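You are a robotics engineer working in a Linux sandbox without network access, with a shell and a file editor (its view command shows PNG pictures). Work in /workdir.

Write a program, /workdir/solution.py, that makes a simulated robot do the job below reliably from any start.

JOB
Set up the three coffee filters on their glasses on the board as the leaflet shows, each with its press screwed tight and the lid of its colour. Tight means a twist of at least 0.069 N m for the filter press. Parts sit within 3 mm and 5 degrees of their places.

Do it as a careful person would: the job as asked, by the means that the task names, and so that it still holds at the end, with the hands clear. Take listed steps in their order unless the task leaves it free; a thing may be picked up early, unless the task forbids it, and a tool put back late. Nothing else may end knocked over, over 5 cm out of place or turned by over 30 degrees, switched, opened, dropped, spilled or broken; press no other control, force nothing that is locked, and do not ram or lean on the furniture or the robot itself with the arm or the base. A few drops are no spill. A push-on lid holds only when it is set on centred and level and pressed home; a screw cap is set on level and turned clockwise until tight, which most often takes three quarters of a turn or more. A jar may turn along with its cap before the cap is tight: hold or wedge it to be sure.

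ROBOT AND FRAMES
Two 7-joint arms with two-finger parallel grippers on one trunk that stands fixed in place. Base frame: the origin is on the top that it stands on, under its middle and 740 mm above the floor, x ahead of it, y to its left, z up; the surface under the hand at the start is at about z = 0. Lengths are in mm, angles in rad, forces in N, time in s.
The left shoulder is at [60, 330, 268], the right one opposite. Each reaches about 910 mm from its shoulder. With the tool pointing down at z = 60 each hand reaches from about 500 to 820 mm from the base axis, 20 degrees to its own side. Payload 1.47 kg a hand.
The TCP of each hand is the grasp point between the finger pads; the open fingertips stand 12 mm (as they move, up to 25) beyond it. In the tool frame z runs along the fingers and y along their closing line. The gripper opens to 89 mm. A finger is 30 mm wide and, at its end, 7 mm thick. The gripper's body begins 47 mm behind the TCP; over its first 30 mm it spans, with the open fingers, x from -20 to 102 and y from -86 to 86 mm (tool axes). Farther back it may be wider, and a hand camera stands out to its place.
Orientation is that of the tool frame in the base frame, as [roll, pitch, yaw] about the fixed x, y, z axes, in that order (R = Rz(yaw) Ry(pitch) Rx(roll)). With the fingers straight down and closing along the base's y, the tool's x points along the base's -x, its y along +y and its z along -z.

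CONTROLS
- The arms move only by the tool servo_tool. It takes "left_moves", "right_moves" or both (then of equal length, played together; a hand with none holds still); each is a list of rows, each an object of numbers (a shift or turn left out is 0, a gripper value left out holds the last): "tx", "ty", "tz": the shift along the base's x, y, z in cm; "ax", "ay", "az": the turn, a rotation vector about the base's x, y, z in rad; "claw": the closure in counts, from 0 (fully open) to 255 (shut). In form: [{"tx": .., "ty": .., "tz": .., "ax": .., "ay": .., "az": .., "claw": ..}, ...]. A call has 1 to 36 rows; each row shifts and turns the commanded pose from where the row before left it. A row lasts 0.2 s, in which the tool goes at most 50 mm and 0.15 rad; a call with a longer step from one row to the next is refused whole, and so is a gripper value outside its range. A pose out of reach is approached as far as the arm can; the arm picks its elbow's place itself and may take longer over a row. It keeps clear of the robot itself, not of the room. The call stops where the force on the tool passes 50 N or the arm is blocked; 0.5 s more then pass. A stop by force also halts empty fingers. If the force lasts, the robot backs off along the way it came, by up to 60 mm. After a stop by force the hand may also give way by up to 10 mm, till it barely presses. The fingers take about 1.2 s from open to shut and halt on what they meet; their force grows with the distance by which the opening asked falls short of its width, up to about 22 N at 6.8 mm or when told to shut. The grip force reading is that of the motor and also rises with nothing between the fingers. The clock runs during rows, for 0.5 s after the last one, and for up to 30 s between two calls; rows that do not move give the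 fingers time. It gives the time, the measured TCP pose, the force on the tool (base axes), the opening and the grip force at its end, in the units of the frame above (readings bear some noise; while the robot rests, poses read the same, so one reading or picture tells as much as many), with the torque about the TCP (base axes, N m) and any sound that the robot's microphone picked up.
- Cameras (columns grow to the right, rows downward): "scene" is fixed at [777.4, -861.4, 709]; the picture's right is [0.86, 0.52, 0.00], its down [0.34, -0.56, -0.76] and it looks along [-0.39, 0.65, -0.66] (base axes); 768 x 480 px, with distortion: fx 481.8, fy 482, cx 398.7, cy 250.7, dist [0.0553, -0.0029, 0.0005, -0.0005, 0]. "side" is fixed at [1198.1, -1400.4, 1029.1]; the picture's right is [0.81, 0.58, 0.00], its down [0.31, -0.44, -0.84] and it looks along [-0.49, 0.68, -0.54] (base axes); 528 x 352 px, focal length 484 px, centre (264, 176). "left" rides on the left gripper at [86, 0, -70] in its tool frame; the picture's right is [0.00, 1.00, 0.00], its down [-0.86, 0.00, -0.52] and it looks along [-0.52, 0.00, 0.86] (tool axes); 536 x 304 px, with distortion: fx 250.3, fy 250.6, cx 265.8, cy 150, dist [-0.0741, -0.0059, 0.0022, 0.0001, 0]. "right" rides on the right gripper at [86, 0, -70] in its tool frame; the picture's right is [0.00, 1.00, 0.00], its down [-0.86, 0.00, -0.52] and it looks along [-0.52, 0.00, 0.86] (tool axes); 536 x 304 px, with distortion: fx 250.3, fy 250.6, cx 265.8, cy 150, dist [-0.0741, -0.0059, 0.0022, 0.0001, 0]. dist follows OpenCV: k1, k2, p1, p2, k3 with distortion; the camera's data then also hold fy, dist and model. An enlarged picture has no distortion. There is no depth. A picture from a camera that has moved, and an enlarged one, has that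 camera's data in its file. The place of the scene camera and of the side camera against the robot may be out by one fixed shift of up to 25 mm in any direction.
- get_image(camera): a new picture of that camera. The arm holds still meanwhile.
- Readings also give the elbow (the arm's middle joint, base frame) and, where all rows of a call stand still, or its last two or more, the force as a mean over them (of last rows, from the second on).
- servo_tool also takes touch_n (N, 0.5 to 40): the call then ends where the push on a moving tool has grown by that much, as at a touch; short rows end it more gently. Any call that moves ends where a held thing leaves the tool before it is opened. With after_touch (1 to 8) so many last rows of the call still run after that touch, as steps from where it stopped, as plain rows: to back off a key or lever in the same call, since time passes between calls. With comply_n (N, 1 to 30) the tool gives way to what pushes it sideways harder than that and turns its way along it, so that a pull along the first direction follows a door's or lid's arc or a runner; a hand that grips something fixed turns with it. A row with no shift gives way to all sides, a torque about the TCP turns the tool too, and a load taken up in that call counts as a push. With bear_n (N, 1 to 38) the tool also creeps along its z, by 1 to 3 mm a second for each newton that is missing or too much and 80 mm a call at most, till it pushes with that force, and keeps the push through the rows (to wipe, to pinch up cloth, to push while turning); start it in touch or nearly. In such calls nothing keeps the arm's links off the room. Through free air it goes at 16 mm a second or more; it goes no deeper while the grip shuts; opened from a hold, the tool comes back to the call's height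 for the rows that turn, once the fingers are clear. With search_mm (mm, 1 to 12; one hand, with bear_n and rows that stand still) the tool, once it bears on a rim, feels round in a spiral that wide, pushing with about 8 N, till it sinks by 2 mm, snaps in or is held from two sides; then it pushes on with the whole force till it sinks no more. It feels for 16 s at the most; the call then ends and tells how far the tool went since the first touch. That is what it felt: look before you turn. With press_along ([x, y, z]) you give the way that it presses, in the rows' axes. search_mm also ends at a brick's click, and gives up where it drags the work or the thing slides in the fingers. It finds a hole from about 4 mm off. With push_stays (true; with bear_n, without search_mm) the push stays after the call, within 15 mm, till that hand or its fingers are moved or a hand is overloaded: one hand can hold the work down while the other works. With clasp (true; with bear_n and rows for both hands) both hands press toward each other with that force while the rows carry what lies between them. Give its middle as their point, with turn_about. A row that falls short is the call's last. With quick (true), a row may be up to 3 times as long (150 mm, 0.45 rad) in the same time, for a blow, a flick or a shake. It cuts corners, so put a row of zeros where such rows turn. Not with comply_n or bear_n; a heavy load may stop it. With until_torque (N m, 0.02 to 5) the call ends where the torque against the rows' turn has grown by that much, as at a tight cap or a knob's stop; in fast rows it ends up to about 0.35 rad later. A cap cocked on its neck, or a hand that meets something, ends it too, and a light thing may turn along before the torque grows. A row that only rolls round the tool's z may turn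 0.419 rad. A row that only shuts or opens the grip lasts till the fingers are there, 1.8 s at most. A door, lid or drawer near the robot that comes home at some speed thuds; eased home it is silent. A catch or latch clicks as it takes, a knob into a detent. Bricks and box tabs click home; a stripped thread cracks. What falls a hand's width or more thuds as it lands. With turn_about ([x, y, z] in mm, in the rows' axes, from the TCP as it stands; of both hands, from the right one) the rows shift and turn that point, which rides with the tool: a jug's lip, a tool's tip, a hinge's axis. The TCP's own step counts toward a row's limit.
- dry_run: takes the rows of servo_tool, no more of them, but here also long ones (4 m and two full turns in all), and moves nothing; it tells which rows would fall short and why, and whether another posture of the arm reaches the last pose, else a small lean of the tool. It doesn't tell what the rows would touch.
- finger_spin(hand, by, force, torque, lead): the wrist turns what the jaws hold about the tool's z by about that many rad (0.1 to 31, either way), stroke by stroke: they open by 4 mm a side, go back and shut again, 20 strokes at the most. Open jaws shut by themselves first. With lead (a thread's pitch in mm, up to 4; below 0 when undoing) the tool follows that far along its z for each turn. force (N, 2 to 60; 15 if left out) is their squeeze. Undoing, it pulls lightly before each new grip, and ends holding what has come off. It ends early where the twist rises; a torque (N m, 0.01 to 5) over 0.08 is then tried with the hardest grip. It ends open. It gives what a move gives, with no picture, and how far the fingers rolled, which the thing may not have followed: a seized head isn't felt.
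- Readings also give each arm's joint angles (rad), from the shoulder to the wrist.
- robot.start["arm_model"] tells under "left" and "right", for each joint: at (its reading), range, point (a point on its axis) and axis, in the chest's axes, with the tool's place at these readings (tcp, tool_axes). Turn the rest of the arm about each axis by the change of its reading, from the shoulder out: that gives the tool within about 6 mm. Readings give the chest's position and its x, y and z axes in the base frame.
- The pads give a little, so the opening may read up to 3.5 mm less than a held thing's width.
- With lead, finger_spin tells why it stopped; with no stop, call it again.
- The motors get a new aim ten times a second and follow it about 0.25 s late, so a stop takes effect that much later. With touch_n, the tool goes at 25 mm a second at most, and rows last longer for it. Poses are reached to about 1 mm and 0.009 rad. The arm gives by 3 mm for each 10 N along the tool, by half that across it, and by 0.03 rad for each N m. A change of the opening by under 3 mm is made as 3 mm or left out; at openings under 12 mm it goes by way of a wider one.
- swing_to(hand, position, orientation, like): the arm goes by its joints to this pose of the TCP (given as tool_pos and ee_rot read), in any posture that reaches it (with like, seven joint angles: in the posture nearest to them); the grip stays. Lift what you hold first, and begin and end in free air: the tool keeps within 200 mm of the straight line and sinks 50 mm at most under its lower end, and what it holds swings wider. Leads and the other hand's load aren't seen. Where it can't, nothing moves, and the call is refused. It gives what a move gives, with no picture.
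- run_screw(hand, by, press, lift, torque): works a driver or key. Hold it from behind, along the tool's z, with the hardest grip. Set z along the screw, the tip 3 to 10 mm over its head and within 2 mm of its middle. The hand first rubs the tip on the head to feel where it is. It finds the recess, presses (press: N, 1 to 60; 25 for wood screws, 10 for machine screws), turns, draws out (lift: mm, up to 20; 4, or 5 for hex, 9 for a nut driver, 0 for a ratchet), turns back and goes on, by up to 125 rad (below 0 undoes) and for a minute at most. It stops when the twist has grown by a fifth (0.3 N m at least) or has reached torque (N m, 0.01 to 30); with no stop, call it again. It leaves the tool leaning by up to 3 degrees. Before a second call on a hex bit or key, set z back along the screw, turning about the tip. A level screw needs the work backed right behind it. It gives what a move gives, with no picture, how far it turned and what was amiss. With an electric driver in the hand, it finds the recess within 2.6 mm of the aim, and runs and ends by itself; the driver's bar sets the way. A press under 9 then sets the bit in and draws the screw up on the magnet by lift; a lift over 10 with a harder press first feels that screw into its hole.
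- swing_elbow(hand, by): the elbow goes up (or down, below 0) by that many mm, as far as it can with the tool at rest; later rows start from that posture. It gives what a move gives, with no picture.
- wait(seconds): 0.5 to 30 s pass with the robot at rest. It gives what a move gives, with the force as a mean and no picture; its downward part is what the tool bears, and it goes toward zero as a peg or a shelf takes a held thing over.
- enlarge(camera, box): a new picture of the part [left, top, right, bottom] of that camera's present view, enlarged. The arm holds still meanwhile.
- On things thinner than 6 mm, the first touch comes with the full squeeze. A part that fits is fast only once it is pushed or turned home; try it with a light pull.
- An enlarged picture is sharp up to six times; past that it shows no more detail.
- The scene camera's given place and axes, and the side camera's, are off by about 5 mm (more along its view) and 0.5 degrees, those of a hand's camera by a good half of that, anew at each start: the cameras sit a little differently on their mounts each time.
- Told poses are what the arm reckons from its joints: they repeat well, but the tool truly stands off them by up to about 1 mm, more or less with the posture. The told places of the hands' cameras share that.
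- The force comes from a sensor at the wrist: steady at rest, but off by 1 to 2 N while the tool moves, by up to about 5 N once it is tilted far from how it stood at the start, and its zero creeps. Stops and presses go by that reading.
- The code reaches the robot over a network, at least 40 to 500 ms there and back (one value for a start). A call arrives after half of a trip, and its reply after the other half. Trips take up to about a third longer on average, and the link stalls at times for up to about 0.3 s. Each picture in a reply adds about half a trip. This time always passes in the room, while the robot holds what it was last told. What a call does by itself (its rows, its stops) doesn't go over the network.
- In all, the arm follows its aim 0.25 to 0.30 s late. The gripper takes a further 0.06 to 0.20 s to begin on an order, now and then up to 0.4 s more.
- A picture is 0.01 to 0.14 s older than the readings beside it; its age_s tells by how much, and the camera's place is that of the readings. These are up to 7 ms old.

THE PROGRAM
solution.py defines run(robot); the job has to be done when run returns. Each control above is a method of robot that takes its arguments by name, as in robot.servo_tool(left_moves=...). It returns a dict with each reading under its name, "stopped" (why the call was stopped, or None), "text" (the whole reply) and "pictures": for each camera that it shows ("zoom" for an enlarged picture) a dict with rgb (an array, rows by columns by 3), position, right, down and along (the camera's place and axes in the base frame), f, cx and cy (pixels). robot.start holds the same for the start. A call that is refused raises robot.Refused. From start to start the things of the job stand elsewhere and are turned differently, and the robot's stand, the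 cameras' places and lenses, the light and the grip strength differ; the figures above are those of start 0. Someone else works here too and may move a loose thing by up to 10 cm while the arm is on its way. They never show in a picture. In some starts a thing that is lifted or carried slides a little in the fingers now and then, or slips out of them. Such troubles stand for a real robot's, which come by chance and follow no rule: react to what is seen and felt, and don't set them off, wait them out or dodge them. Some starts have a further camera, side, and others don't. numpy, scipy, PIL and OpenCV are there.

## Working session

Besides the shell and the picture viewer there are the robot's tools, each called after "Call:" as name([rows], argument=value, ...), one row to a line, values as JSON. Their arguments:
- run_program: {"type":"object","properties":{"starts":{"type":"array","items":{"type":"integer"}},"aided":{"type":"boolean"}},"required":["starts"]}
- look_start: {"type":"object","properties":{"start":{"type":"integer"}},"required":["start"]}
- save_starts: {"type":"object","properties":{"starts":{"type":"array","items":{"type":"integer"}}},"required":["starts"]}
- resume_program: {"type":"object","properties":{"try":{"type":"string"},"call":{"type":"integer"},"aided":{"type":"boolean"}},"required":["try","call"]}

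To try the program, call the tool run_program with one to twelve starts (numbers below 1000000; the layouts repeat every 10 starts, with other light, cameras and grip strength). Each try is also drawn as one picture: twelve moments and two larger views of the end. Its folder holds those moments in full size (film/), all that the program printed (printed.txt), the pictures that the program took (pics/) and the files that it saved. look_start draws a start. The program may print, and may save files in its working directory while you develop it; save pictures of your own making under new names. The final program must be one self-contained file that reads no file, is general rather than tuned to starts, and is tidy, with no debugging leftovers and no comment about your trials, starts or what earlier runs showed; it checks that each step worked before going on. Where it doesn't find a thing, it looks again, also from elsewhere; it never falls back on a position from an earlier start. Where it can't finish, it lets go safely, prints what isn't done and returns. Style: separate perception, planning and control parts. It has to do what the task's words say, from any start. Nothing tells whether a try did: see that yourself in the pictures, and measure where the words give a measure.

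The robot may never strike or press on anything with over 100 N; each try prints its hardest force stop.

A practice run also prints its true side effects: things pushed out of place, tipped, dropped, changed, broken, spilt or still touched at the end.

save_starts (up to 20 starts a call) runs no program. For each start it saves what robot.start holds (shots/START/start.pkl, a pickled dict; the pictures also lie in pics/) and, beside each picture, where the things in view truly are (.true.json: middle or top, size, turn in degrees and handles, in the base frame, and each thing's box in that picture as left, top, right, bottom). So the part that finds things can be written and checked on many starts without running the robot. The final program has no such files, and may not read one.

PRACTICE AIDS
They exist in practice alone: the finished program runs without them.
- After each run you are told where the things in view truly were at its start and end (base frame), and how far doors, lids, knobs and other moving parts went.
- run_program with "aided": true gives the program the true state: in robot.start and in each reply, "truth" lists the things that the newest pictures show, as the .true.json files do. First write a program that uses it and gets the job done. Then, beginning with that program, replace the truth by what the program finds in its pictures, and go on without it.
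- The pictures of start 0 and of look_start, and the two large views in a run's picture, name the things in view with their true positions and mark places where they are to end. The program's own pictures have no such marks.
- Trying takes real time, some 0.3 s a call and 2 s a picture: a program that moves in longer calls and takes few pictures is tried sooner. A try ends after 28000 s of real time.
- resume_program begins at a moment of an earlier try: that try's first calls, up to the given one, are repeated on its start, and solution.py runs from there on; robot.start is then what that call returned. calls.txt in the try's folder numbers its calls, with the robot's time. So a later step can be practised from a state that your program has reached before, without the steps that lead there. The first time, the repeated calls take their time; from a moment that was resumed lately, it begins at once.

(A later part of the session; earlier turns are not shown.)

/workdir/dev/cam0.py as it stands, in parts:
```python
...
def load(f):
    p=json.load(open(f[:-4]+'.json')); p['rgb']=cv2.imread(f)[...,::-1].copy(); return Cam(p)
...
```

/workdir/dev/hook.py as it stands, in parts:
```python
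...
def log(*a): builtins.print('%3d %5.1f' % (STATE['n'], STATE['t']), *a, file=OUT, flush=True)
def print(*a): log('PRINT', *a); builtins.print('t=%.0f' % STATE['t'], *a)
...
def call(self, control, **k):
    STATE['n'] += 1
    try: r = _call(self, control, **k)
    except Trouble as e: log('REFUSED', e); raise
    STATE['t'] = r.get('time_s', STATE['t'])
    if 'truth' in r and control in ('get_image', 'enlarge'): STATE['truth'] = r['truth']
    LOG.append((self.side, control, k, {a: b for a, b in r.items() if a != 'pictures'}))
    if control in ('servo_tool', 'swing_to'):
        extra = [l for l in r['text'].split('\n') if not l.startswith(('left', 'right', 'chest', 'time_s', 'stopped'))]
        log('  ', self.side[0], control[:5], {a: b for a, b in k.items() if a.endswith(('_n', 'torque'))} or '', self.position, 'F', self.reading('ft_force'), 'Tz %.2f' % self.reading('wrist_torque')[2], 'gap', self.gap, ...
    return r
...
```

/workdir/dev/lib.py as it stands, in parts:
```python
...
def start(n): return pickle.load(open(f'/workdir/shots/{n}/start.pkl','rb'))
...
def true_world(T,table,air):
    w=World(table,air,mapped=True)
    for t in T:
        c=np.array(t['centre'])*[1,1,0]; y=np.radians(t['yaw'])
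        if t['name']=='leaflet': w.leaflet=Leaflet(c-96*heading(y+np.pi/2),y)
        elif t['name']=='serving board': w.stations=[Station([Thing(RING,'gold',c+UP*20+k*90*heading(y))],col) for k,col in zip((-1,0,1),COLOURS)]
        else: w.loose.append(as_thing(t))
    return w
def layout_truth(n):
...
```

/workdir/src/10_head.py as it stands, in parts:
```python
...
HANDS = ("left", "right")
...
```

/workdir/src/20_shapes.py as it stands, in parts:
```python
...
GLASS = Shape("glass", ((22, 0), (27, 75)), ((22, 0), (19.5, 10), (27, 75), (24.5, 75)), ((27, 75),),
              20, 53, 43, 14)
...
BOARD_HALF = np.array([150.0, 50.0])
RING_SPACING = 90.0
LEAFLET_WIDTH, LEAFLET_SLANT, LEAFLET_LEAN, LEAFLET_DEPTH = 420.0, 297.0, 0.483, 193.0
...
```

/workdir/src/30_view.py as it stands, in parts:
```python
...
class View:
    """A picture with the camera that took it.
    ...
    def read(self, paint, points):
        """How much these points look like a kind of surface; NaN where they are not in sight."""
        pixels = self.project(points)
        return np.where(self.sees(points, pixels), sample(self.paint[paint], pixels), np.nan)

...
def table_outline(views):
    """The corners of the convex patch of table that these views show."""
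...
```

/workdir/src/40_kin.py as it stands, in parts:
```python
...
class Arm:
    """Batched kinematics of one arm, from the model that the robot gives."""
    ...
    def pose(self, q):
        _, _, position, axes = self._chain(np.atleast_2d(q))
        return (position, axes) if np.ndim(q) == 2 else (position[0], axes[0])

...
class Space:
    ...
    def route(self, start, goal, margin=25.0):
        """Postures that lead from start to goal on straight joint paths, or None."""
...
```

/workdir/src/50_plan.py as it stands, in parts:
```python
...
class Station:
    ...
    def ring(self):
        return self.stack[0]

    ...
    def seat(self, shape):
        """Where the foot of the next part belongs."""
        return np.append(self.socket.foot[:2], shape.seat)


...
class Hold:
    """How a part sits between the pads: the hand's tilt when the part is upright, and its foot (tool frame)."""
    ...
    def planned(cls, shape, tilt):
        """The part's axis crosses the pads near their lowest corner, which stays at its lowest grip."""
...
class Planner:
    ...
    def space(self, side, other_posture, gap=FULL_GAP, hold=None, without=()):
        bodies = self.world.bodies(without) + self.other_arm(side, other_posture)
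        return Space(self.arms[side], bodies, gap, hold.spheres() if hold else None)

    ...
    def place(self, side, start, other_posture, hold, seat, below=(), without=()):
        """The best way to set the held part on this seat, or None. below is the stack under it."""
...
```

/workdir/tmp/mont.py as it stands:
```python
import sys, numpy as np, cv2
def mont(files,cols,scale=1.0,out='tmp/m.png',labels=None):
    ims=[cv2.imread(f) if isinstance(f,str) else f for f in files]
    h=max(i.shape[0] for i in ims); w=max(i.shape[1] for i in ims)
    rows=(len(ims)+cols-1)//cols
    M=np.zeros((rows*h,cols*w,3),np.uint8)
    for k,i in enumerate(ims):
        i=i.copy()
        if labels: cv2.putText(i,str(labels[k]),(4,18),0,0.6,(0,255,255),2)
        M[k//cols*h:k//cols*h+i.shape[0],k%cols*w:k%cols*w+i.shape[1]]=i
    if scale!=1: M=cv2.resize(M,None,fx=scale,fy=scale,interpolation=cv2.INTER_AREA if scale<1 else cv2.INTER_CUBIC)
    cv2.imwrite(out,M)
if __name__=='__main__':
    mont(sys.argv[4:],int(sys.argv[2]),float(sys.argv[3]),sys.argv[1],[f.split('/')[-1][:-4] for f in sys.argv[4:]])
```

```bash
cd /workdir && cut -c1-420 runs/018_start3/out.txt; python3 tmp/mont.py tmp/a.png 4 0.75 $(ls runs/018_start3/pics/*.png | grep -v 000_)
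```

```text
  1   1.9    l servo  [404.7 223.1 381.4] F [0.  0.  0.1] Tz -0.01 gap 88.8  
  2   3.6    r servo  [387.4 -61.6 380.8] F [-0.6  0.   0.2] Tz -0.01 gap 88.8  
  2   3.6 >> find_leaflet cpu 0
  4   6.6    r swing  [ 466.6 -140.7  344.2] F [-0.5  0.3  0. ] Tz 0.01 gap 88.8  
  5   6.6 ['red', 'gold', 'blue'] Leaflet(foot=array([ 497. , -237.5,    0. ]), yaw=np.float64(3.141592653589793))
  5   6.6 >> find_board cpu 1
  7   9.2    r swing  [457.1 -28.3 315.5] F [-0.3  0.1  0.2] Tz -0.03 gap 88.8  
  8   9.2 >> calibrate left cpu 1
  9  11.6    r swing  [ 409.9 -330.6  460.7] F [-0.6  0.   0.2] Tz -0.01 gap 88.8  
 10  13.4    l swing  [384.   24.  214.9] F [-0.2  0.2  0. ] Tz 0.00 gap 88.8  
 12  15.6    l swing  [453.2  62.3 134.3] F [2.3 0.  0.5] Tz -0.19 gap 88.8  
 14  18.2    l swing  [454.6  34.4 183.7] F [0.9 0.5 0.6] Tz -0.04 gap 88.8  
 15  20.4    l swing  [475.9  24.6 137.8] F [-0.1  0.3 -0.2] Tz -0.01 gap 88.8  
 17  23.2    l swing  [453.2  93.4 215.1] F [0.2 0.  0.3] Tz -0.01 gap 88.8  
 19  25.2    l swing  [420.7   5.6 133.8] F [-0.3  0.1 -1.1] Tz -0.02 gap 88.8  
 20  25.2 calib [-1.4  1.8  1.3] [-0.27, 0.16, -0.02] [array([548.5,  15.2]), array([454.1,  24.8]), array([359.9,  34.6])] [[454.0, 25.0, 14.0]]
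 20  25.2 >> calibrate right cpu 3
 21  29.2    l swing  [323.4 386.6 400.2] F [0.  0.1 0.1] Tz -0.01 gap 88.8  
 22  31.4    r swing  [454.1 -12.4 223.5] F [-0.3 -0.1  0.1] Tz -0.03 gap 88.8  
 24  33.5    r swing  [431.7  25.4 137.3] F [-0.7 -0.1  0.1] Tz 0.00 gap 88.8  
 26  38.2    r swing  [476.5  25.2 137.8] F [-0.6 -0.3  0.2] Tz 0.00 gap 88.8  
 28  41.0    r swing  [453.8 -44.7 215.1] F [-0.5 -0.3  0. ] Tz 0.00 gap 88.8  
 30  43.1    r swing  [421.2  43.5 133.3] F [-0.8 -0.2  0. ] Tz 0.04 gap 88.8  
 31  43.1 calib [0.8 0.  2.4] [-0.34, -0.16, -0.06] [array([550. ,  16.6]), array([455.1,  26.1]), array([360.2,  35.8])] [[454.0, 25.0, 14.0]]
 31  43.1 >> find_parts cpu 5
 31  43.1 chart press 244,68 0.92/6.7 | blue cup 344,-144 0.91/5.1 | press 236,-24 0.90/6.7 | gold cup 100,-76 0.89/2.0 | glass 716,-56 0.86/4.3 | red cup 216,-132 0.84/1.3 | red lid 764,180 0.83/3.2 | blue lid 832,76 0.83/1.6 | glass 608,-100 0.82/2.4 | glass 872,-20 0.78/1.0 | press 24,136 0.77/1.5 | gold lid 704,48 0.73/5.3
 31  43.1 >> explore cpu 8
 32  50.1    r swing  [156.1 -11.9 281.6] F [-0.8 -0.3 -0.1] Tz 0.09 gap 88.8  
 33  50.1 chart press 244,68 0.93/7.2 | blue cup 344,-144 0.92/6.1 | press 236,-24 0.91/7.7 | glass 716,-56 0.87/4.9 | glass 608,-100 0.86/3.2 | red cup 220,-132 0.85/2.3 | red lid 764,180 0.83/3.2 | blue lid 832,76 0.83/1.6 | gold cup 100,-76 0.82/3.0 | glass 872,-20 0.78/1.0 | press 24,136 0.77/1.5 | gold lid 704,48 0.73/5.4 | glass 244,-428 0.42/0.7
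 33  50.1 >> explore cpu 9
 34  53.0    r swing  [370.   54.2 376. ] F [-0.6 -0.6  0.3] Tz 0.08 gap 88.8  
 35  54.9    r swing  [732.6  53.4 281.1] F [-0.4 -0.5  0.5] Tz 0.06 gap 88.8  
 36  54.9 chart press 244,68 0.93/7.2 | blue cup 344,-144 0.92/6.1 | press 236,-24 0.91/7.7 | glass 716,-56 0.88/5.9 | glass 608,-100 0.86/3.2 | red cup 220,-132 0.85/2.3 | blue lid 832,76 0.84/2.6 | glass 864,-20 0.84/2.0 | red lid 764,180 0.84/3.4 | gold cup 100,-76 0.82/3.0 | press 24,136 0.77/1.5 | gold lid 704,48 0.72/6.4 | glass 244,-428 0.42/0.7 | glass 696,-236 0.42/1.1 | glass 580,-236 0.40/2.5
 36  54.9 parts [('press', [244.0, 68.0]), ('blue cup', [344.0, -144.0]), ('press', [236.0, -24.0]), ('glass', [716.0, -56.0]), ('glass', [608.0, -100.0]), ('red cup', [220.0, -132.0]), ('blue lid', [832.0, 76.0]), ('glass', [864.0, -20.0]), ('red lid', [764.0, 180.0]), ('gold cup', [100.0, -76.0]), ('press', [24.0, 136.0]), ('gold lid', [704.0, 48.0])]
 36  54.9 >> transfer cpu 9
 37  58.0    l swing  [374.5 678.1 400.3] F [-0.5  0.2  0.1] Tz 0.00 gap 88.8  
 37  58.0 >> take cpu 9
 38  59.3    r servo  [732.4  53.8 281.6] F [-0.6 -0.5  0.2] Tz 0.09 gap 69.9  
 39  62.0    r swing  [810.3 -43.8 128.7] F [-0.5 -0.3  0.2] Tz 0.00 gap 69.9  
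 40  62.0 chart blue lid 836,76 0.74/1.0 | press 860,-16 0.72/1.0 | red lid 768,176 0.70/1.0 | press 888,-32 0.43/1.0
 41  63.5    r servo  [832.  -33.9 102.3] F [-0.2 -0.2  0.6] Tz 0.00 gap 69.9  
 42  63.5 fit  glass moved [-5.8  0.7  0. ] tilt 0.0 match 0.44 err [ 1.2 -0.3 -0.5] tilt 0
 43  64.8    r servo  [825.7 -34.  102. ] F [-0.6 -0.2  0.3] Tz -0.02 gap 69.9  
 44  67.2    r servo {'touch_n': 5} [853.  -21.7  70.3] F [-0.5  0.   0.6] Tz -0.02 gap 69.9  
 45  67.2 fit  glass moved [-0.5  0.2  0. ] tilt 0.0 match 0.41 err [ 0.7 -0.1 -0.5] tilt 0
 46  68.5    r servo  [852.7 -20.6  69.6] F [-0.5 -0.2  0.5] Tz -0.01 gap 69.9  
 47  70.5    r servo  [852.7 -20.8  69.8] F [-0.9  0.1  0.5] Tz -0.04 gap 52.2  
 48  71.6    r servo  [852.9 -20.8  81.2] F [-0.5 -0.4 -0.6] Tz 0.01 gap 52.2  
 49  73.2    r servo  [851.9 -21.2 150.8] F [-0.4 -0.4 -0.5] Tz 0.01 gap 52.2  
 49  73.2 took glass right tilt 42 merit 21
 49  73.2 >> put glass cpu 10
 50  73.2 REFUSED swing_to was refused: it found no way there; nothing moved
 50  73.2 PRINT Setback: swing_to was refused: it found no way there; nothing moved
 50  73.2 >> let_go cpu 10
 50  73.2 PRINT Stopped: something is still held
 51  76.0    r swing  [ 409.4 -329.9  460.3] F [-0.8  0.1 -0.5] Tz 0.00 gap 52.2  
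 51  76.0 end cpu 10
```

View /workdir/tmp/a.png

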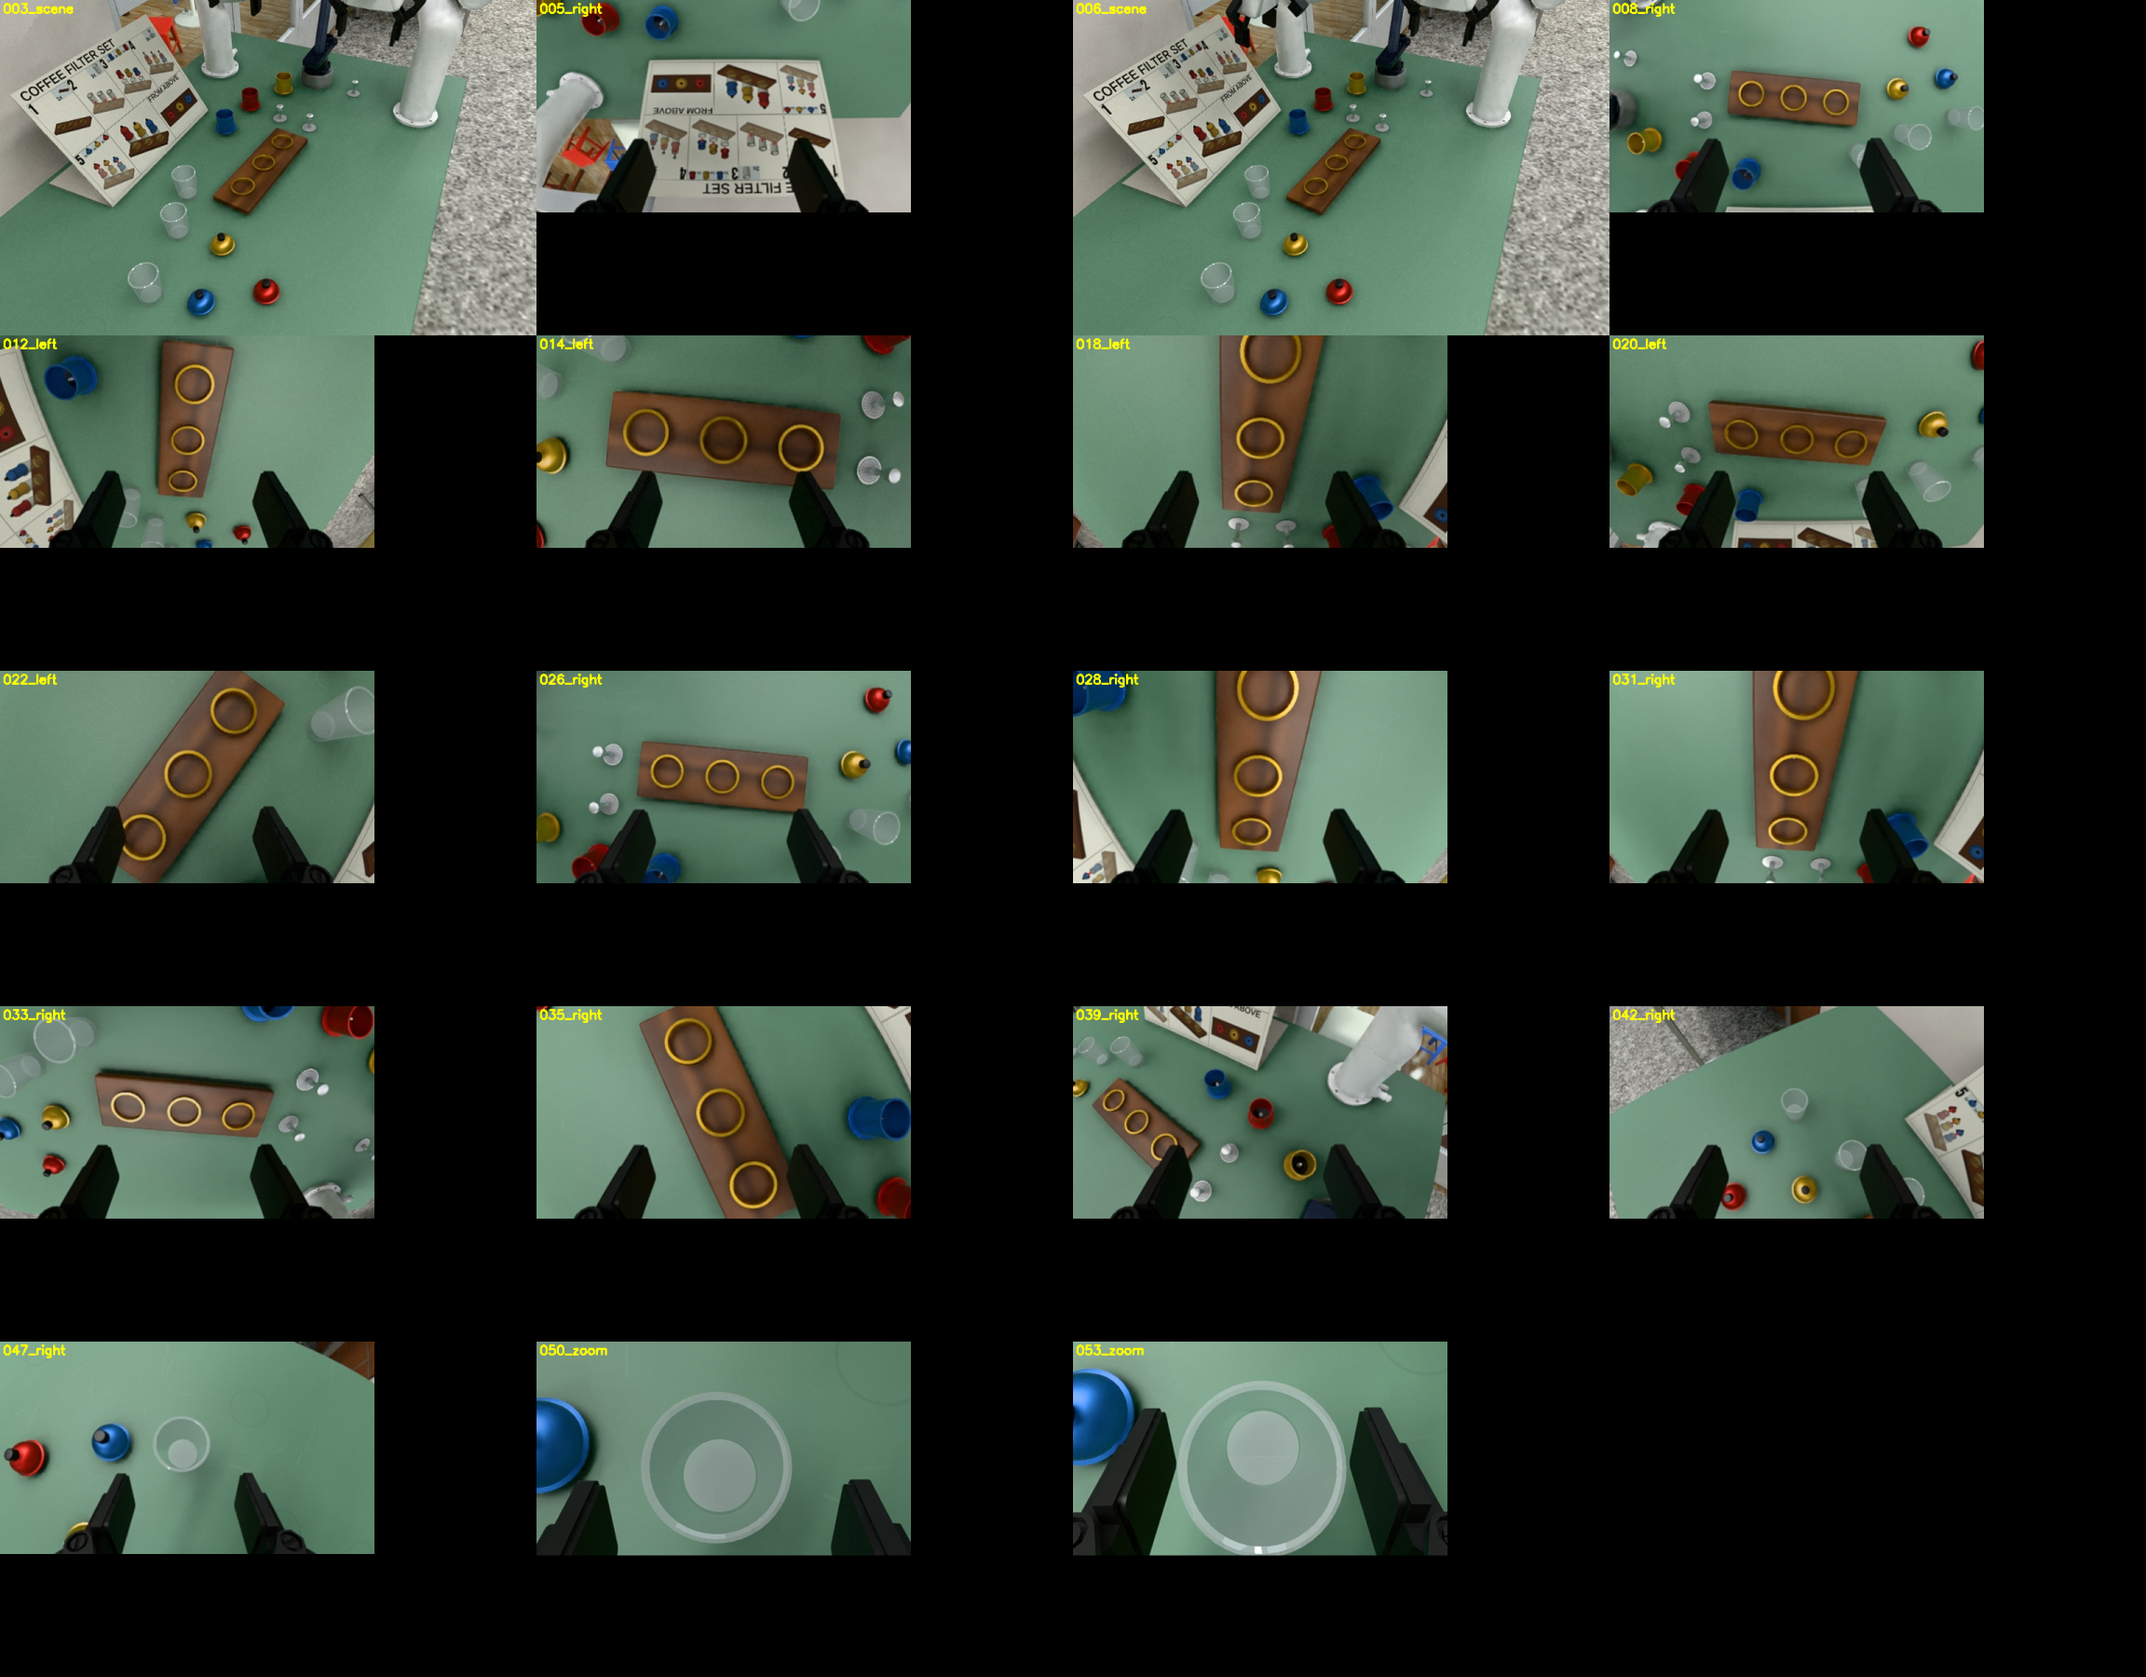

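```bash
cd /workdir && tail -12 runs/018_start3/calls.txt | cut -c1-400; python3 - <<'E'
exec(open('dev/lib.py').read())
L,F=pickle.load(open('runs/018_start3/log.pkl','rb'))
st=start(3); arms={h:Arm(st['arm_model'][h],np.array([0,0,268.])) for h in HANDS}
prev={h:np.array(st[h+'_joint angles']) for h in HANDS}; t=0
for side,c,k,r in L:
    if 'time_s' in r:
        if c=='swing_to': print(side,'dq',np.array(k['like'])-prev[side],'miss',np.array(r[side+'_joint angles'])-k['like'],'dt %.1f'%(r['time_s']-t))
        t=r['time_s']; prev={h:np.array(r[h+'_joint angles']) for h in HANDS}
print(L[-2][3]['right_joint angles'])
E
```

```text
39 62.0 s swing_to
40 62.2 s get_image
41 63.5 s servo_tool
42 63.7 s enlarge
43 64.8 s servo_tool
44 67.2 s servo_tool
45 67.4 s enlarge
46 68.5 s servo_tool
47 70.5 s servo_tool
48 71.6 s servo_tool
49 73.2 s servo_tool
50 76.0 s swing_to
right dq [-0.13  0.14 -0.04 -0.06 -0.16  0.    1.42] miss [-0.03 -0.    0.04  0.   -0.   -0.    0.  ] dt 3.0
right dq [-0.02 -0.1  -0.04  0.32  0.72 -0.49 -0.32] miss [ 0.02  0.   -0.02 -0.   -0.01  0.    0.01] dt 2.6
right dq [-0.48 -0.2   0.02 -0.36 -0.56  0.74  0.  ] miss [ 0.02 -0.   -0.02 -0.   -0.    0.    0.  ] dt 2.4
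left dq [-0.56  0.5   0.72  0.19  0.36 -0.57  0.09] miss [ 0.02  0.   -0.02 -0.    0.    0.01  0.  ] dt 1.8
left dq [-0.32  0.12  0.02  0.21  0.85 -0.4   0.59] miss [ 0.15 -0.   -0.15  0.    0.02  0.01 -0.01] dt 2.2
left dq [ 0.02  0.02  0.06 -0.24 -0.49  0.24  1.28] miss [ 0.06  0.   -0.06 -0.    0.01  0.   -0.01] dt 2.6
left dq [-0.05  0.18  0.15 -0.13 -0.39 -0.01  1.16] miss [ 0.01  0.   -0.01 -0.    0.01  0.   -0.01] dt 2.2
left dq [-0.1  -0.28  0.01  0.11 -0.01  0.16  1.49] miss [ 0.12 -0.   -0.12  0.   -0.   -0.    0.01] dt 2.8
left dq [ 0.26  0.18  0.12  0.1  -0.74 -0.2  -0.16] miss [-0.06  0.    0.07 -0.01 -0.01  0.02  0.01] dt 2.0
left dq [-1.08 -0.82 -0.06 -0.08  0.75  0.81  0.  ] miss [-0.03 -0.    0.01  0.    0.01 -0.   -0.01] dt 4.0
right dq [ 0.51  0.3   0.02  0.51  0.68 -0.98 -0.13] miss [-0.09  0.    0.09 -0.    0.01  0.01 -0.  ] dt 2.2
right dq [ 0.33  0.28 -0.09 -0.21 -0.68  0.09 -0.89] miss [-0.07  0.    0.08 -0.   -0.03  0.    0.02] dt 2.1
right dq [ 0.02  0.1  -0.08 -0.14  0.03  0.04  3.06] miss [ 0.02 -0.   -0.02  0.    0.01 -0.   -0.  ] dt 4.7
right dq [-0.1  -0.28  0.02  0.14 -0.01  0.14  1.5 ] miss [ 0.05 -0.   -0.05  0.    0.01  0.   -0.01] dt 2.8
right dq [ 0.31  0.21  0.05  0.04 -0.71 -0.15 -0.22] miss [-0.02  0.    0.02 -0.   -0.01  0.01  0.01] dt 2.1
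right dq [ 0.62 -0.16 -0.02 -0.17  0.29  1.04  0.66] miss [-0.11  0.    0.12 -0.   -0.01  0.01  0.01] dt 7.0
right dq [-0.35  0.1  -0.04 -0.41 -0.22 -0.2  -0.65] miss [-0.    0.    0.   -0.01  0.    0.   -0.  ] dt 2.9
right dq [-0.39  0.77 -0.1  -0.77 -0.25 -0.52 -0.55] miss [ 0.03  0.01 -0.08 -0.01  0.07 -0.01 -0.02] dt 1.9
left dq [-0.6   0.66 -0.02 -0.58 -0.01 -0.09  0.  ] miss [ 0.08 -0.   -0.08  0.   -0.    0.   -0.  ] dt 3.1
right dq [-0.42 -0.1   0.11  0.65  0.95 -1.06 -1.61] miss [-0.   -0.    0.01  0.   -0.02 -0.    0.01] dt 2.7
right dq [-0.37 -1.43 -0.    0.81 -0.08  1.36  0.  ] miss [ 0.01 -0.   -0.01  0.   -0.   -0.    0.  ] dt 2.8
[0.368, 1.1, 0.0, 0.895, 0.079, 0.417, -0.108]
```

```bash
cd /workdir && sed -i 's/RING_SPACING = 90.0/RING_SPACING = 95.0/' src/20_shapes.py && sed -i "s/log('REFUSED', e)/log('REFUSED', e, k, self.posture.round(2).tolist())/" dev/hook.py && sed -i 's/k\*90\*heading/k*95*heading/; s/World(table,air,mapped=True)/World(table,air,unknown_below=0)/' dev/lib.py && python3 - <<'E'
exec(open('dev/lib.py').read())
L,F=pickle.load(open('runs/018_start3/log.pkl','rb'))
st=start(3); arms={h:Arm(st['arm_model'][h],np.array([0,0,268.])) for h in HANDS}
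table=table_outline([View(p) for p in st['pictures'].values()])
w=true_world(layout_truth(3),table,np.zeros((1,3))); P=Planner(w,arms)
w.loose=[t for t in w.loose if t.foot[0]<850]
r=L[-2][3]; q=np.array(r['right_joint angles']); oq=np.array(r['left_joint angles']); hold=Hold.planned(GLASS,np.radians(42))
for s in w.stations:
    pl=P.place('right',q,oq,hold,s.seat(GLASS),s.stack); rt=P.space('right',oq,52,hold).route(q,pl.posture)
    print(s.ring.foot,pl.merit,[(x,arms['right'].pose(x)[0]) for x in rt])
    print(arms['right'].pose(np.linspace(q,rt[0],6))[0])
E
```

```text
[548.48  15.07  20.  ] 21.018373958042556 [(array([ 1.1 ,  0.25,  0.01,  2.27,  1.75, -0.56, -1.03]), array([435.48,  -8.94, 149.57]))]
[[852.48 -21.79 150.68]
 [788.46  73.33 181.61]
 [713.63 120.3  198.62]
 [629.86 120.31 195.35]
 [536.62  75.85 175.23]
 [435.48  -8.94 149.57]]
[454.  25.  20.] 20.879634333352286 [(array([ 0.33,  0.66, -0.02,  0.7 ,  0.28,  1.67, -1.12]), array([645.31, -62.48, 385.63])), (array([ 0.34,  1.01, -0.01,  0.8 ,  0.51,  1.86, -2.37]), array([559.47, -22.03, 149.55]))]
[[852.48 -21.79 150.68]
 [832.85 -28.3  193.42]
 [801.57 -34.53 238.83]
 [759.3  -41.4  286.48]
 [706.85 -50.22 335.72]
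 [645.31 -62.48 385.63]]
[359.52  34.93  20.  ] 20.739186274097907 [(array([ 0.41,  0.69, -0.06,  1.16,  0.32,  1.17, -1.18]), array([680.75, -32.43, 216.07])), (array([ 0.44,  0.45, -0.08,  1.75,  0.64,  1.44, -2.4 ]), array([452.97, -32.97, 149.57]))]
[[852.48 -21.79 150.68]
 [828.15 -24.56 158.93]
 [798.32 -26.97 169.28]
 [763.46 -28.99 182.07]
 [724.07 -30.73 197.6 ]
 [680.75 -32.43 216.07]]
```

```bash
cd /workdir && wc -l src/* && cat src/10_head.py src/20_shapes.py src/30_view.py
```

```text
   57 src/10_head.py
   88 src/20_shapes.py
  130 src/30_view.py
  185 src/34_find.py
  113 src/37_fit.py
  260 src/40_kin.py
  330 src/50_plan.py
  141 src/60_hand.py
  232 src/70_cell.py
  201 src/80_job.py
 1737 total
"""Sets up three coffee filters on their glasses on the serving board.

The file has four parts: the shapes of the things, perception (pictures to places),
planning (places to postures and routes) and control (postures to robot calls).
The job at the end ties them together. Lengths are in mm, angles in rad.
"""
import heapq
from collections import Counter
from dataclasses import dataclass, field, replace
from functools import cached_property, lru_cache, partial

import cv2
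import numpy as np
from scipy import ndimage
from scipy.optimize import least_squares, linear_sum_assignment
from scipy.spatial.transform import Rotation

HANDS = ("left", "right")
UP = np.array([0.0, 0.0, 1.0])
FLAT = np.array([1.0, 1.0, 0.0])


def turn(rotvec):
    return Rotation.from_rotvec(rotvec).as_matrix()


def turn_between(start, end):
    """The rotation vector, in base axes, that takes one orientation to another."""
    return Rotation.from_matrix(end @ np.swapaxes(start, -1, -2)).as_rotvec()


def unit(v):
    v = np.asarray(v, float)
    return v / np.linalg.norm(v, axis=-1, keepdims=True)


def heading(yaw):
    return np.stack([np.cos(yaw), np.sin(yaw), np.zeros_like(yaw, dtype=float)], -1)


def wrap(angle):
    return (angle + np.pi) % (2 * np.pi) - np.pi


def frame_along(axis):
    """Axes, as columns, whose third one is this one."""
    first = unit(np.cross([0.0, 1.0, 0.0] if abs(axis[1]) < 0.9 else [1.0, 0.0, 0.0], axis))
    return np.column_stack([first, np.cross(axis, first), axis])


def tool_axes(yaw, tilt):
    """Fingers down, camera toward yaw; tilt leans the fingertips toward the camera's side."""
    yaw, tilt = np.broadcast_arrays(np.asarray(yaw, float), np.asarray(tilt, float))
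    ahead, c, s = heading(yaw), np.cos(tilt)[..., None], np.sin(tilt)[..., None]
    return np.stack([c * ahead + s * UP, np.cross(ahead, UP), s * ahead - c * UP], -1)


# ======================================================================================
# The things of the job
# ======================================================================================

@dataclass(frozen=True)
class Shape:
    """A round thing. Pairs are (radius, height over its foot)."""
    name: str
    outline: tuple              # its outer side, from the foot up
    rims: tuple                 # the circles that show as edges
    hull: tuple                 # upright cylinders that cover it
    seat: float = 0.0           # the height of its foot once it is in place
    width: float = 0.0          # between the pads
    lowest_grip: float = 0.0    # how far down the pads may reach
    grip_depth: float = 0.0     # from the fingertips back to where its axis crosses the pads

    @property
    def height(self):
        return self.outline[-1][1]

    @property
    def radius(self):
        return max(r for r, _ in self.outline)

    def radius_at(self, z):
        radii, heights = np.array(self.outline, float).T
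        return np.interp(z, heights + 1e-3 * np.arange(len(radii)), radii, 0, 0)


RING = Shape("ring", ((29, 0), (29, 8)), ((29, 0), (29, 8), (25, 8)), ((29, 8),), 20)
GLASS = Shape("glass", ((22, 0), (27, 75)), ((22, 0), (19.5, 10), (27, 75), (24.5, 75)), ((27, 75),),
              20, 53, 43, 14)
CUP = Shape("cup", ((20.5, 0), (22, 1.5), (22, 6), (30, 6), (30, 9), (24.2, 9), (24.2, 54)),
            ((30, 6), (30, 9), (24.2, 9), (24.2, 54), (21.5, 54)), ((30, 9), (24.5, 54)), 89, 48, 24, 14)
PRESS = Shape("press", ((20, 0), (20, 3), (5.2, 3), (5.2, 17), (4, 17), (4, 35), (9.5, 35), (9.5, 46)),
              ((20, 0), (20, 3), (9.5, 35), (9.5, 46)), ((20, 3), (9.5, 46)), 114, 19, 35, 5)
LID = Shape("lid", ((18, 0), (20.2, 2), (20.2, 6), (26, 6), (26, 8), (23.3, 9), (22.9, 15), (21.2, 20),
                    (17.3, 25), (8, 28.5), (8, 41)),
            ((26, 6), (26, 8), (23.3, 9), (8, 28.5), (8, 40)), ((26, 28), (8, 41)), 137, 16, 31, 5)
STEPS = (GLASS, CUP, PRESS, LID)
COLOURS = ("red", "gold", "blue")

BOARD_HALF = np.array([150.0, 50.0])
RING_SPACING = 95.0
LEAFLET_WIDTH, LEAFLET_SLANT, LEAFLET_LEAN, LEAFLET_DEPTH = 420.0, 297.0, 0.483, 193.0


@dataclass(eq=False)
class Thing:
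    shape: Shape
    colour: str
    foot: np.ndarray
    axis: np.ndarray = field(default_factory=lambda: UP)

    def at(self, height):
        return self.foot + np.multiply.outer(height, self.axis)

    @property
    def middle(self):
        return self.at(self.shape.height / 2)

    @property
    def top(self):
        return self.at(self.shape.height)

    def __str__(self):
        return f"{self.colour} {self.shape.name}" if self.colour in COLOURS else self.shape.name


@dataclass
class Leaflet:
    """foot is the middle of its lower edge, yaw the way that its lines run."""
    foot: np.ndarray
    yaw: float

    @property
    def back(self):
        return heading(self.yaw + np.pi / 2)

    @property
    def normal(self):
        return np.sin(LEAFLET_LEAN) * UP - np.cos(LEAFLET_LEAN) * self.back

    def at(self, right, up):
        slant = np.sin(LEAFLET_LEAN) * self.back + np.cos(LEAFLET_LEAN) * UP
        return self.foot + np.multiply.outer(right, heading(self.yaw)) + np.multiply.outer(up, slant)


# ======================================================================================
# Perception: pictures and their colours
# ======================================================================================

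class View:
    """A picture with the camera that took it.

    mount_error is the shift and turn, in the camera's axes, by which its told place is wrong;
    all views of one camera share it, so that a calibration mends the earlier ones too.
    """
    COARSE = 6

    def __init__(self, picture, mount_error=np.zeros(6)):
        self.rgb = np.ascontiguousarray(picture["rgb"][..., :3])
        self.told_position = np.array(picture["position"], float)
        self.told_axes = Rotation.from_matrix([picture["right"], picture["down"], picture["along"]]).as_matrix()
        self.mount_error = mount_error
        self.focal = np.array([picture["f"], picture.get("fy", picture["f"])], float)
        self.centre = np.array([picture["cx"], picture["cy"]], float)
        self.lens = np.array(picture.get("dist", np.zeros(5)), float)
        self.size = np.array(self.rgb.shape[1::-1])
        self.depth = np.full(self.size[::-1] // self.COARSE + 2, 1e4, np.float32)

    @property
    def position(self):
        return self.told_position + self.mount_error[:3] @ self.told_axes

    @property
    def axes(self):
        """right, down and along, as rows."""
        return turn(self.mount_error[3:]) @ self.told_axes

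    def project(self, points):
        return self.pixels((points - self.position) @ self.axes.T)

    def pixels(self, local):
        """Where points given in the camera's own axes show."""
        depth = np.maximum(local[..., 2], 1e-3)
        x, y = local[..., 0] / depth, local[..., 1] / depth
        r2 = np.minimum(x * x + y * y, 2.5)
        k1, k2, p1, p2, k3 = self.lens
        gain = 1 + r2 * (k1 + r2 * (k2 + r2 * k3))
        bent = np.stack([x * gain + 2 * p1 * x * y + p2 * (r2 + 2 * x * x),
                         y * gain + 2 * p2 * x * y + p1 * (r2 + 2 * y * y)], -1)
        return np.clip(bent * self.focal + self.centre, -1e4, 1e4)

    def shows(self, pixels, border=0):
        return np.all((pixels >= border) & (pixels <= self.size - 1 - border), -1)

    def pixels_per_mm(self, points):
        return self.focal[0] / np.maximum((points - self.position) @ self.axes[2], 20.0)

    def shade(self, bodies):
        """Notes how far each ray gets before one of these bodies blocks the view."""
        pixels = np.indices(self.depth.shape)[::-1].reshape(2, -1).T * float(self.COARSE)
        flat = cv2.undistortPoints(((pixels - self.centre) / self.focal)[:, None], np.eye(3), self.lens)[:, 0]
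        rays = unit(np.column_stack([flat, np.ones(len(flat))])) @ self.axes
        depth, reach, going = self.depth.reshape(-1), np.full(len(rays), 30.0), np.arange(len(rays))
        while len(going):
            free = distance_to(bodies, self.position + reach[going, None] * rays[going]) - 0.012 * reach[going]
            depth[going[free < 0]] = reach[going[free < 0]]
            reach[going] += np.maximum(free, 2 + 0.02 * reach[going])
            going = going[reach[going] < np.minimum(depth[going], 1500)]

    def sees(self, points, pixels=None):
        pixels = self.project(points) if pixels is None else pixels
        depth = sample(self.depth, pixels / self.COARSE, cv2.INTER_NEAREST)
        return self.shows(pixels) & (np.sum((points - self.position) ** 2, -1) < depth ** 2)

    def read(self, paint, points):
        """How much these points look like a kind of surface; NaN where they are not in sight."""
        pixels = self.project(points)
        return np.where(self.sees(points, pixels), sample(self.paint[paint], pixels), np.nan)

    @cached_property
    def light(self):
        return np.log(cv2.GaussianBlur(self.rgb.astype(np.float32), (0, 0), 0.6) + 10)

    @cached_property
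    def paint(self):
        """For each kind of surface, how much each pixel looks like it (0 to 1).

        Tints are taken against the green of the table, which cancels the camera's colour cast.
        """
        level = self.light[..., 1]
        warm, cool = self.light[..., 0] - level, self.light[..., 2] - level
        green = (warm < -0.15) & (warm > -0.6) & (cool < -0.04) & (cool > -0.45) & (level > 4)
        table = [np.median(c[green]) for c in (warm, cool, level)] if green.mean() > 0.04 else [-0.27, -0.17, 4.95]
        warm, cool, level = warm - table[0], cool - table[1], level - table[2]
        pale = 0.85 * warm + 0.53 * cool
        tinted = ramp(np.abs(0.53 * warm - 0.85 * cool), 0.12, 0.2)
        return {
            "table": (1 - ramp(pale, 0.07, 0.13)) * (1 - tinted) * ramp(pale, -0.6, -0.5) * ramp(level, -1.3, -1.0),
            "pale": ramp(pale, -0.15, 0.35) * (1 - ramp(pale, 0.55, 0.65)) * (1 - tinted) * ramp(level, -0.9, -0.6),
            "paper": ramp(pale, 0.15, 0.22) * (1 - ramp(warm, 0.5, 0.6)) * ramp(level, -0.5, -0.2),
            "red": ramp(warm, 0.85, 1.1) * ramp(cool, -1.1, -0.9),
            "gold": ramp(-cool, 0.6, 0.9) * ramp(warm, 0.1, 0.25) * (1 - ramp(warm, 0.8, 0.95)),
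            "blue": ramp(cool, 0.35, 0.5) * (1 - ramp(warm, -0.1, 0.1)),
            "wood": ramp(warm, 0.4, 0.5) * (1 - ramp(warm, 1.0, 1.15)) * (1 - ramp(cool, 0.1, 0.2))
            * (1 - ramp(level, -0.1, 0.1))}


def ramp(value, low, high):
    return np.clip((value - low) / (high - low), 0, 1).astype(np.float32)


def sample(image, pixels, method=cv2.INTER_LINEAR):
    flat = pixels.reshape(-1, 2).astype(np.float32)
    padded = np.resize(flat, (len(flat) // 1000 + 1, 1000, 2))
    values = cv2.remap(image, padded, None, method, borderValue=(np.nan,) * 4)
    return values.reshape(-1, *image.shape[2:])[:len(flat)].reshape(pixels.shape[:-1] + image.shape[2:])


def ground_grid(step, reach=1100):
    x, y = np.meshgrid(np.arange(-reach / 2, reach, step), np.arange(-reach, reach, step), indexing="ij")
    return np.stack([x, y, np.zeros_like(x)], -1).astype(float)


def table_outline(views):
    """The corners of the convex patch of table that these views show."""
    ground = ground_grid(10)
    seen = np.any([view.read("table", ground) > 0.5 for view in views], 0)
    seen = ndimage.binary_opening(seen, np.ones((5, 5)))
    if not seen.any():
        return np.zeros((0, 3))
    patches = ndimage.label(ndimage.binary_dilation(seen, iterations=12))[0]
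    points = ground[seen & (patches == np.argmax(np.bincount(patches[seen])))]
    return points[cv2.convexHull(points[:, :2].astype(np.float32), returnPoints=False).ravel()]
```

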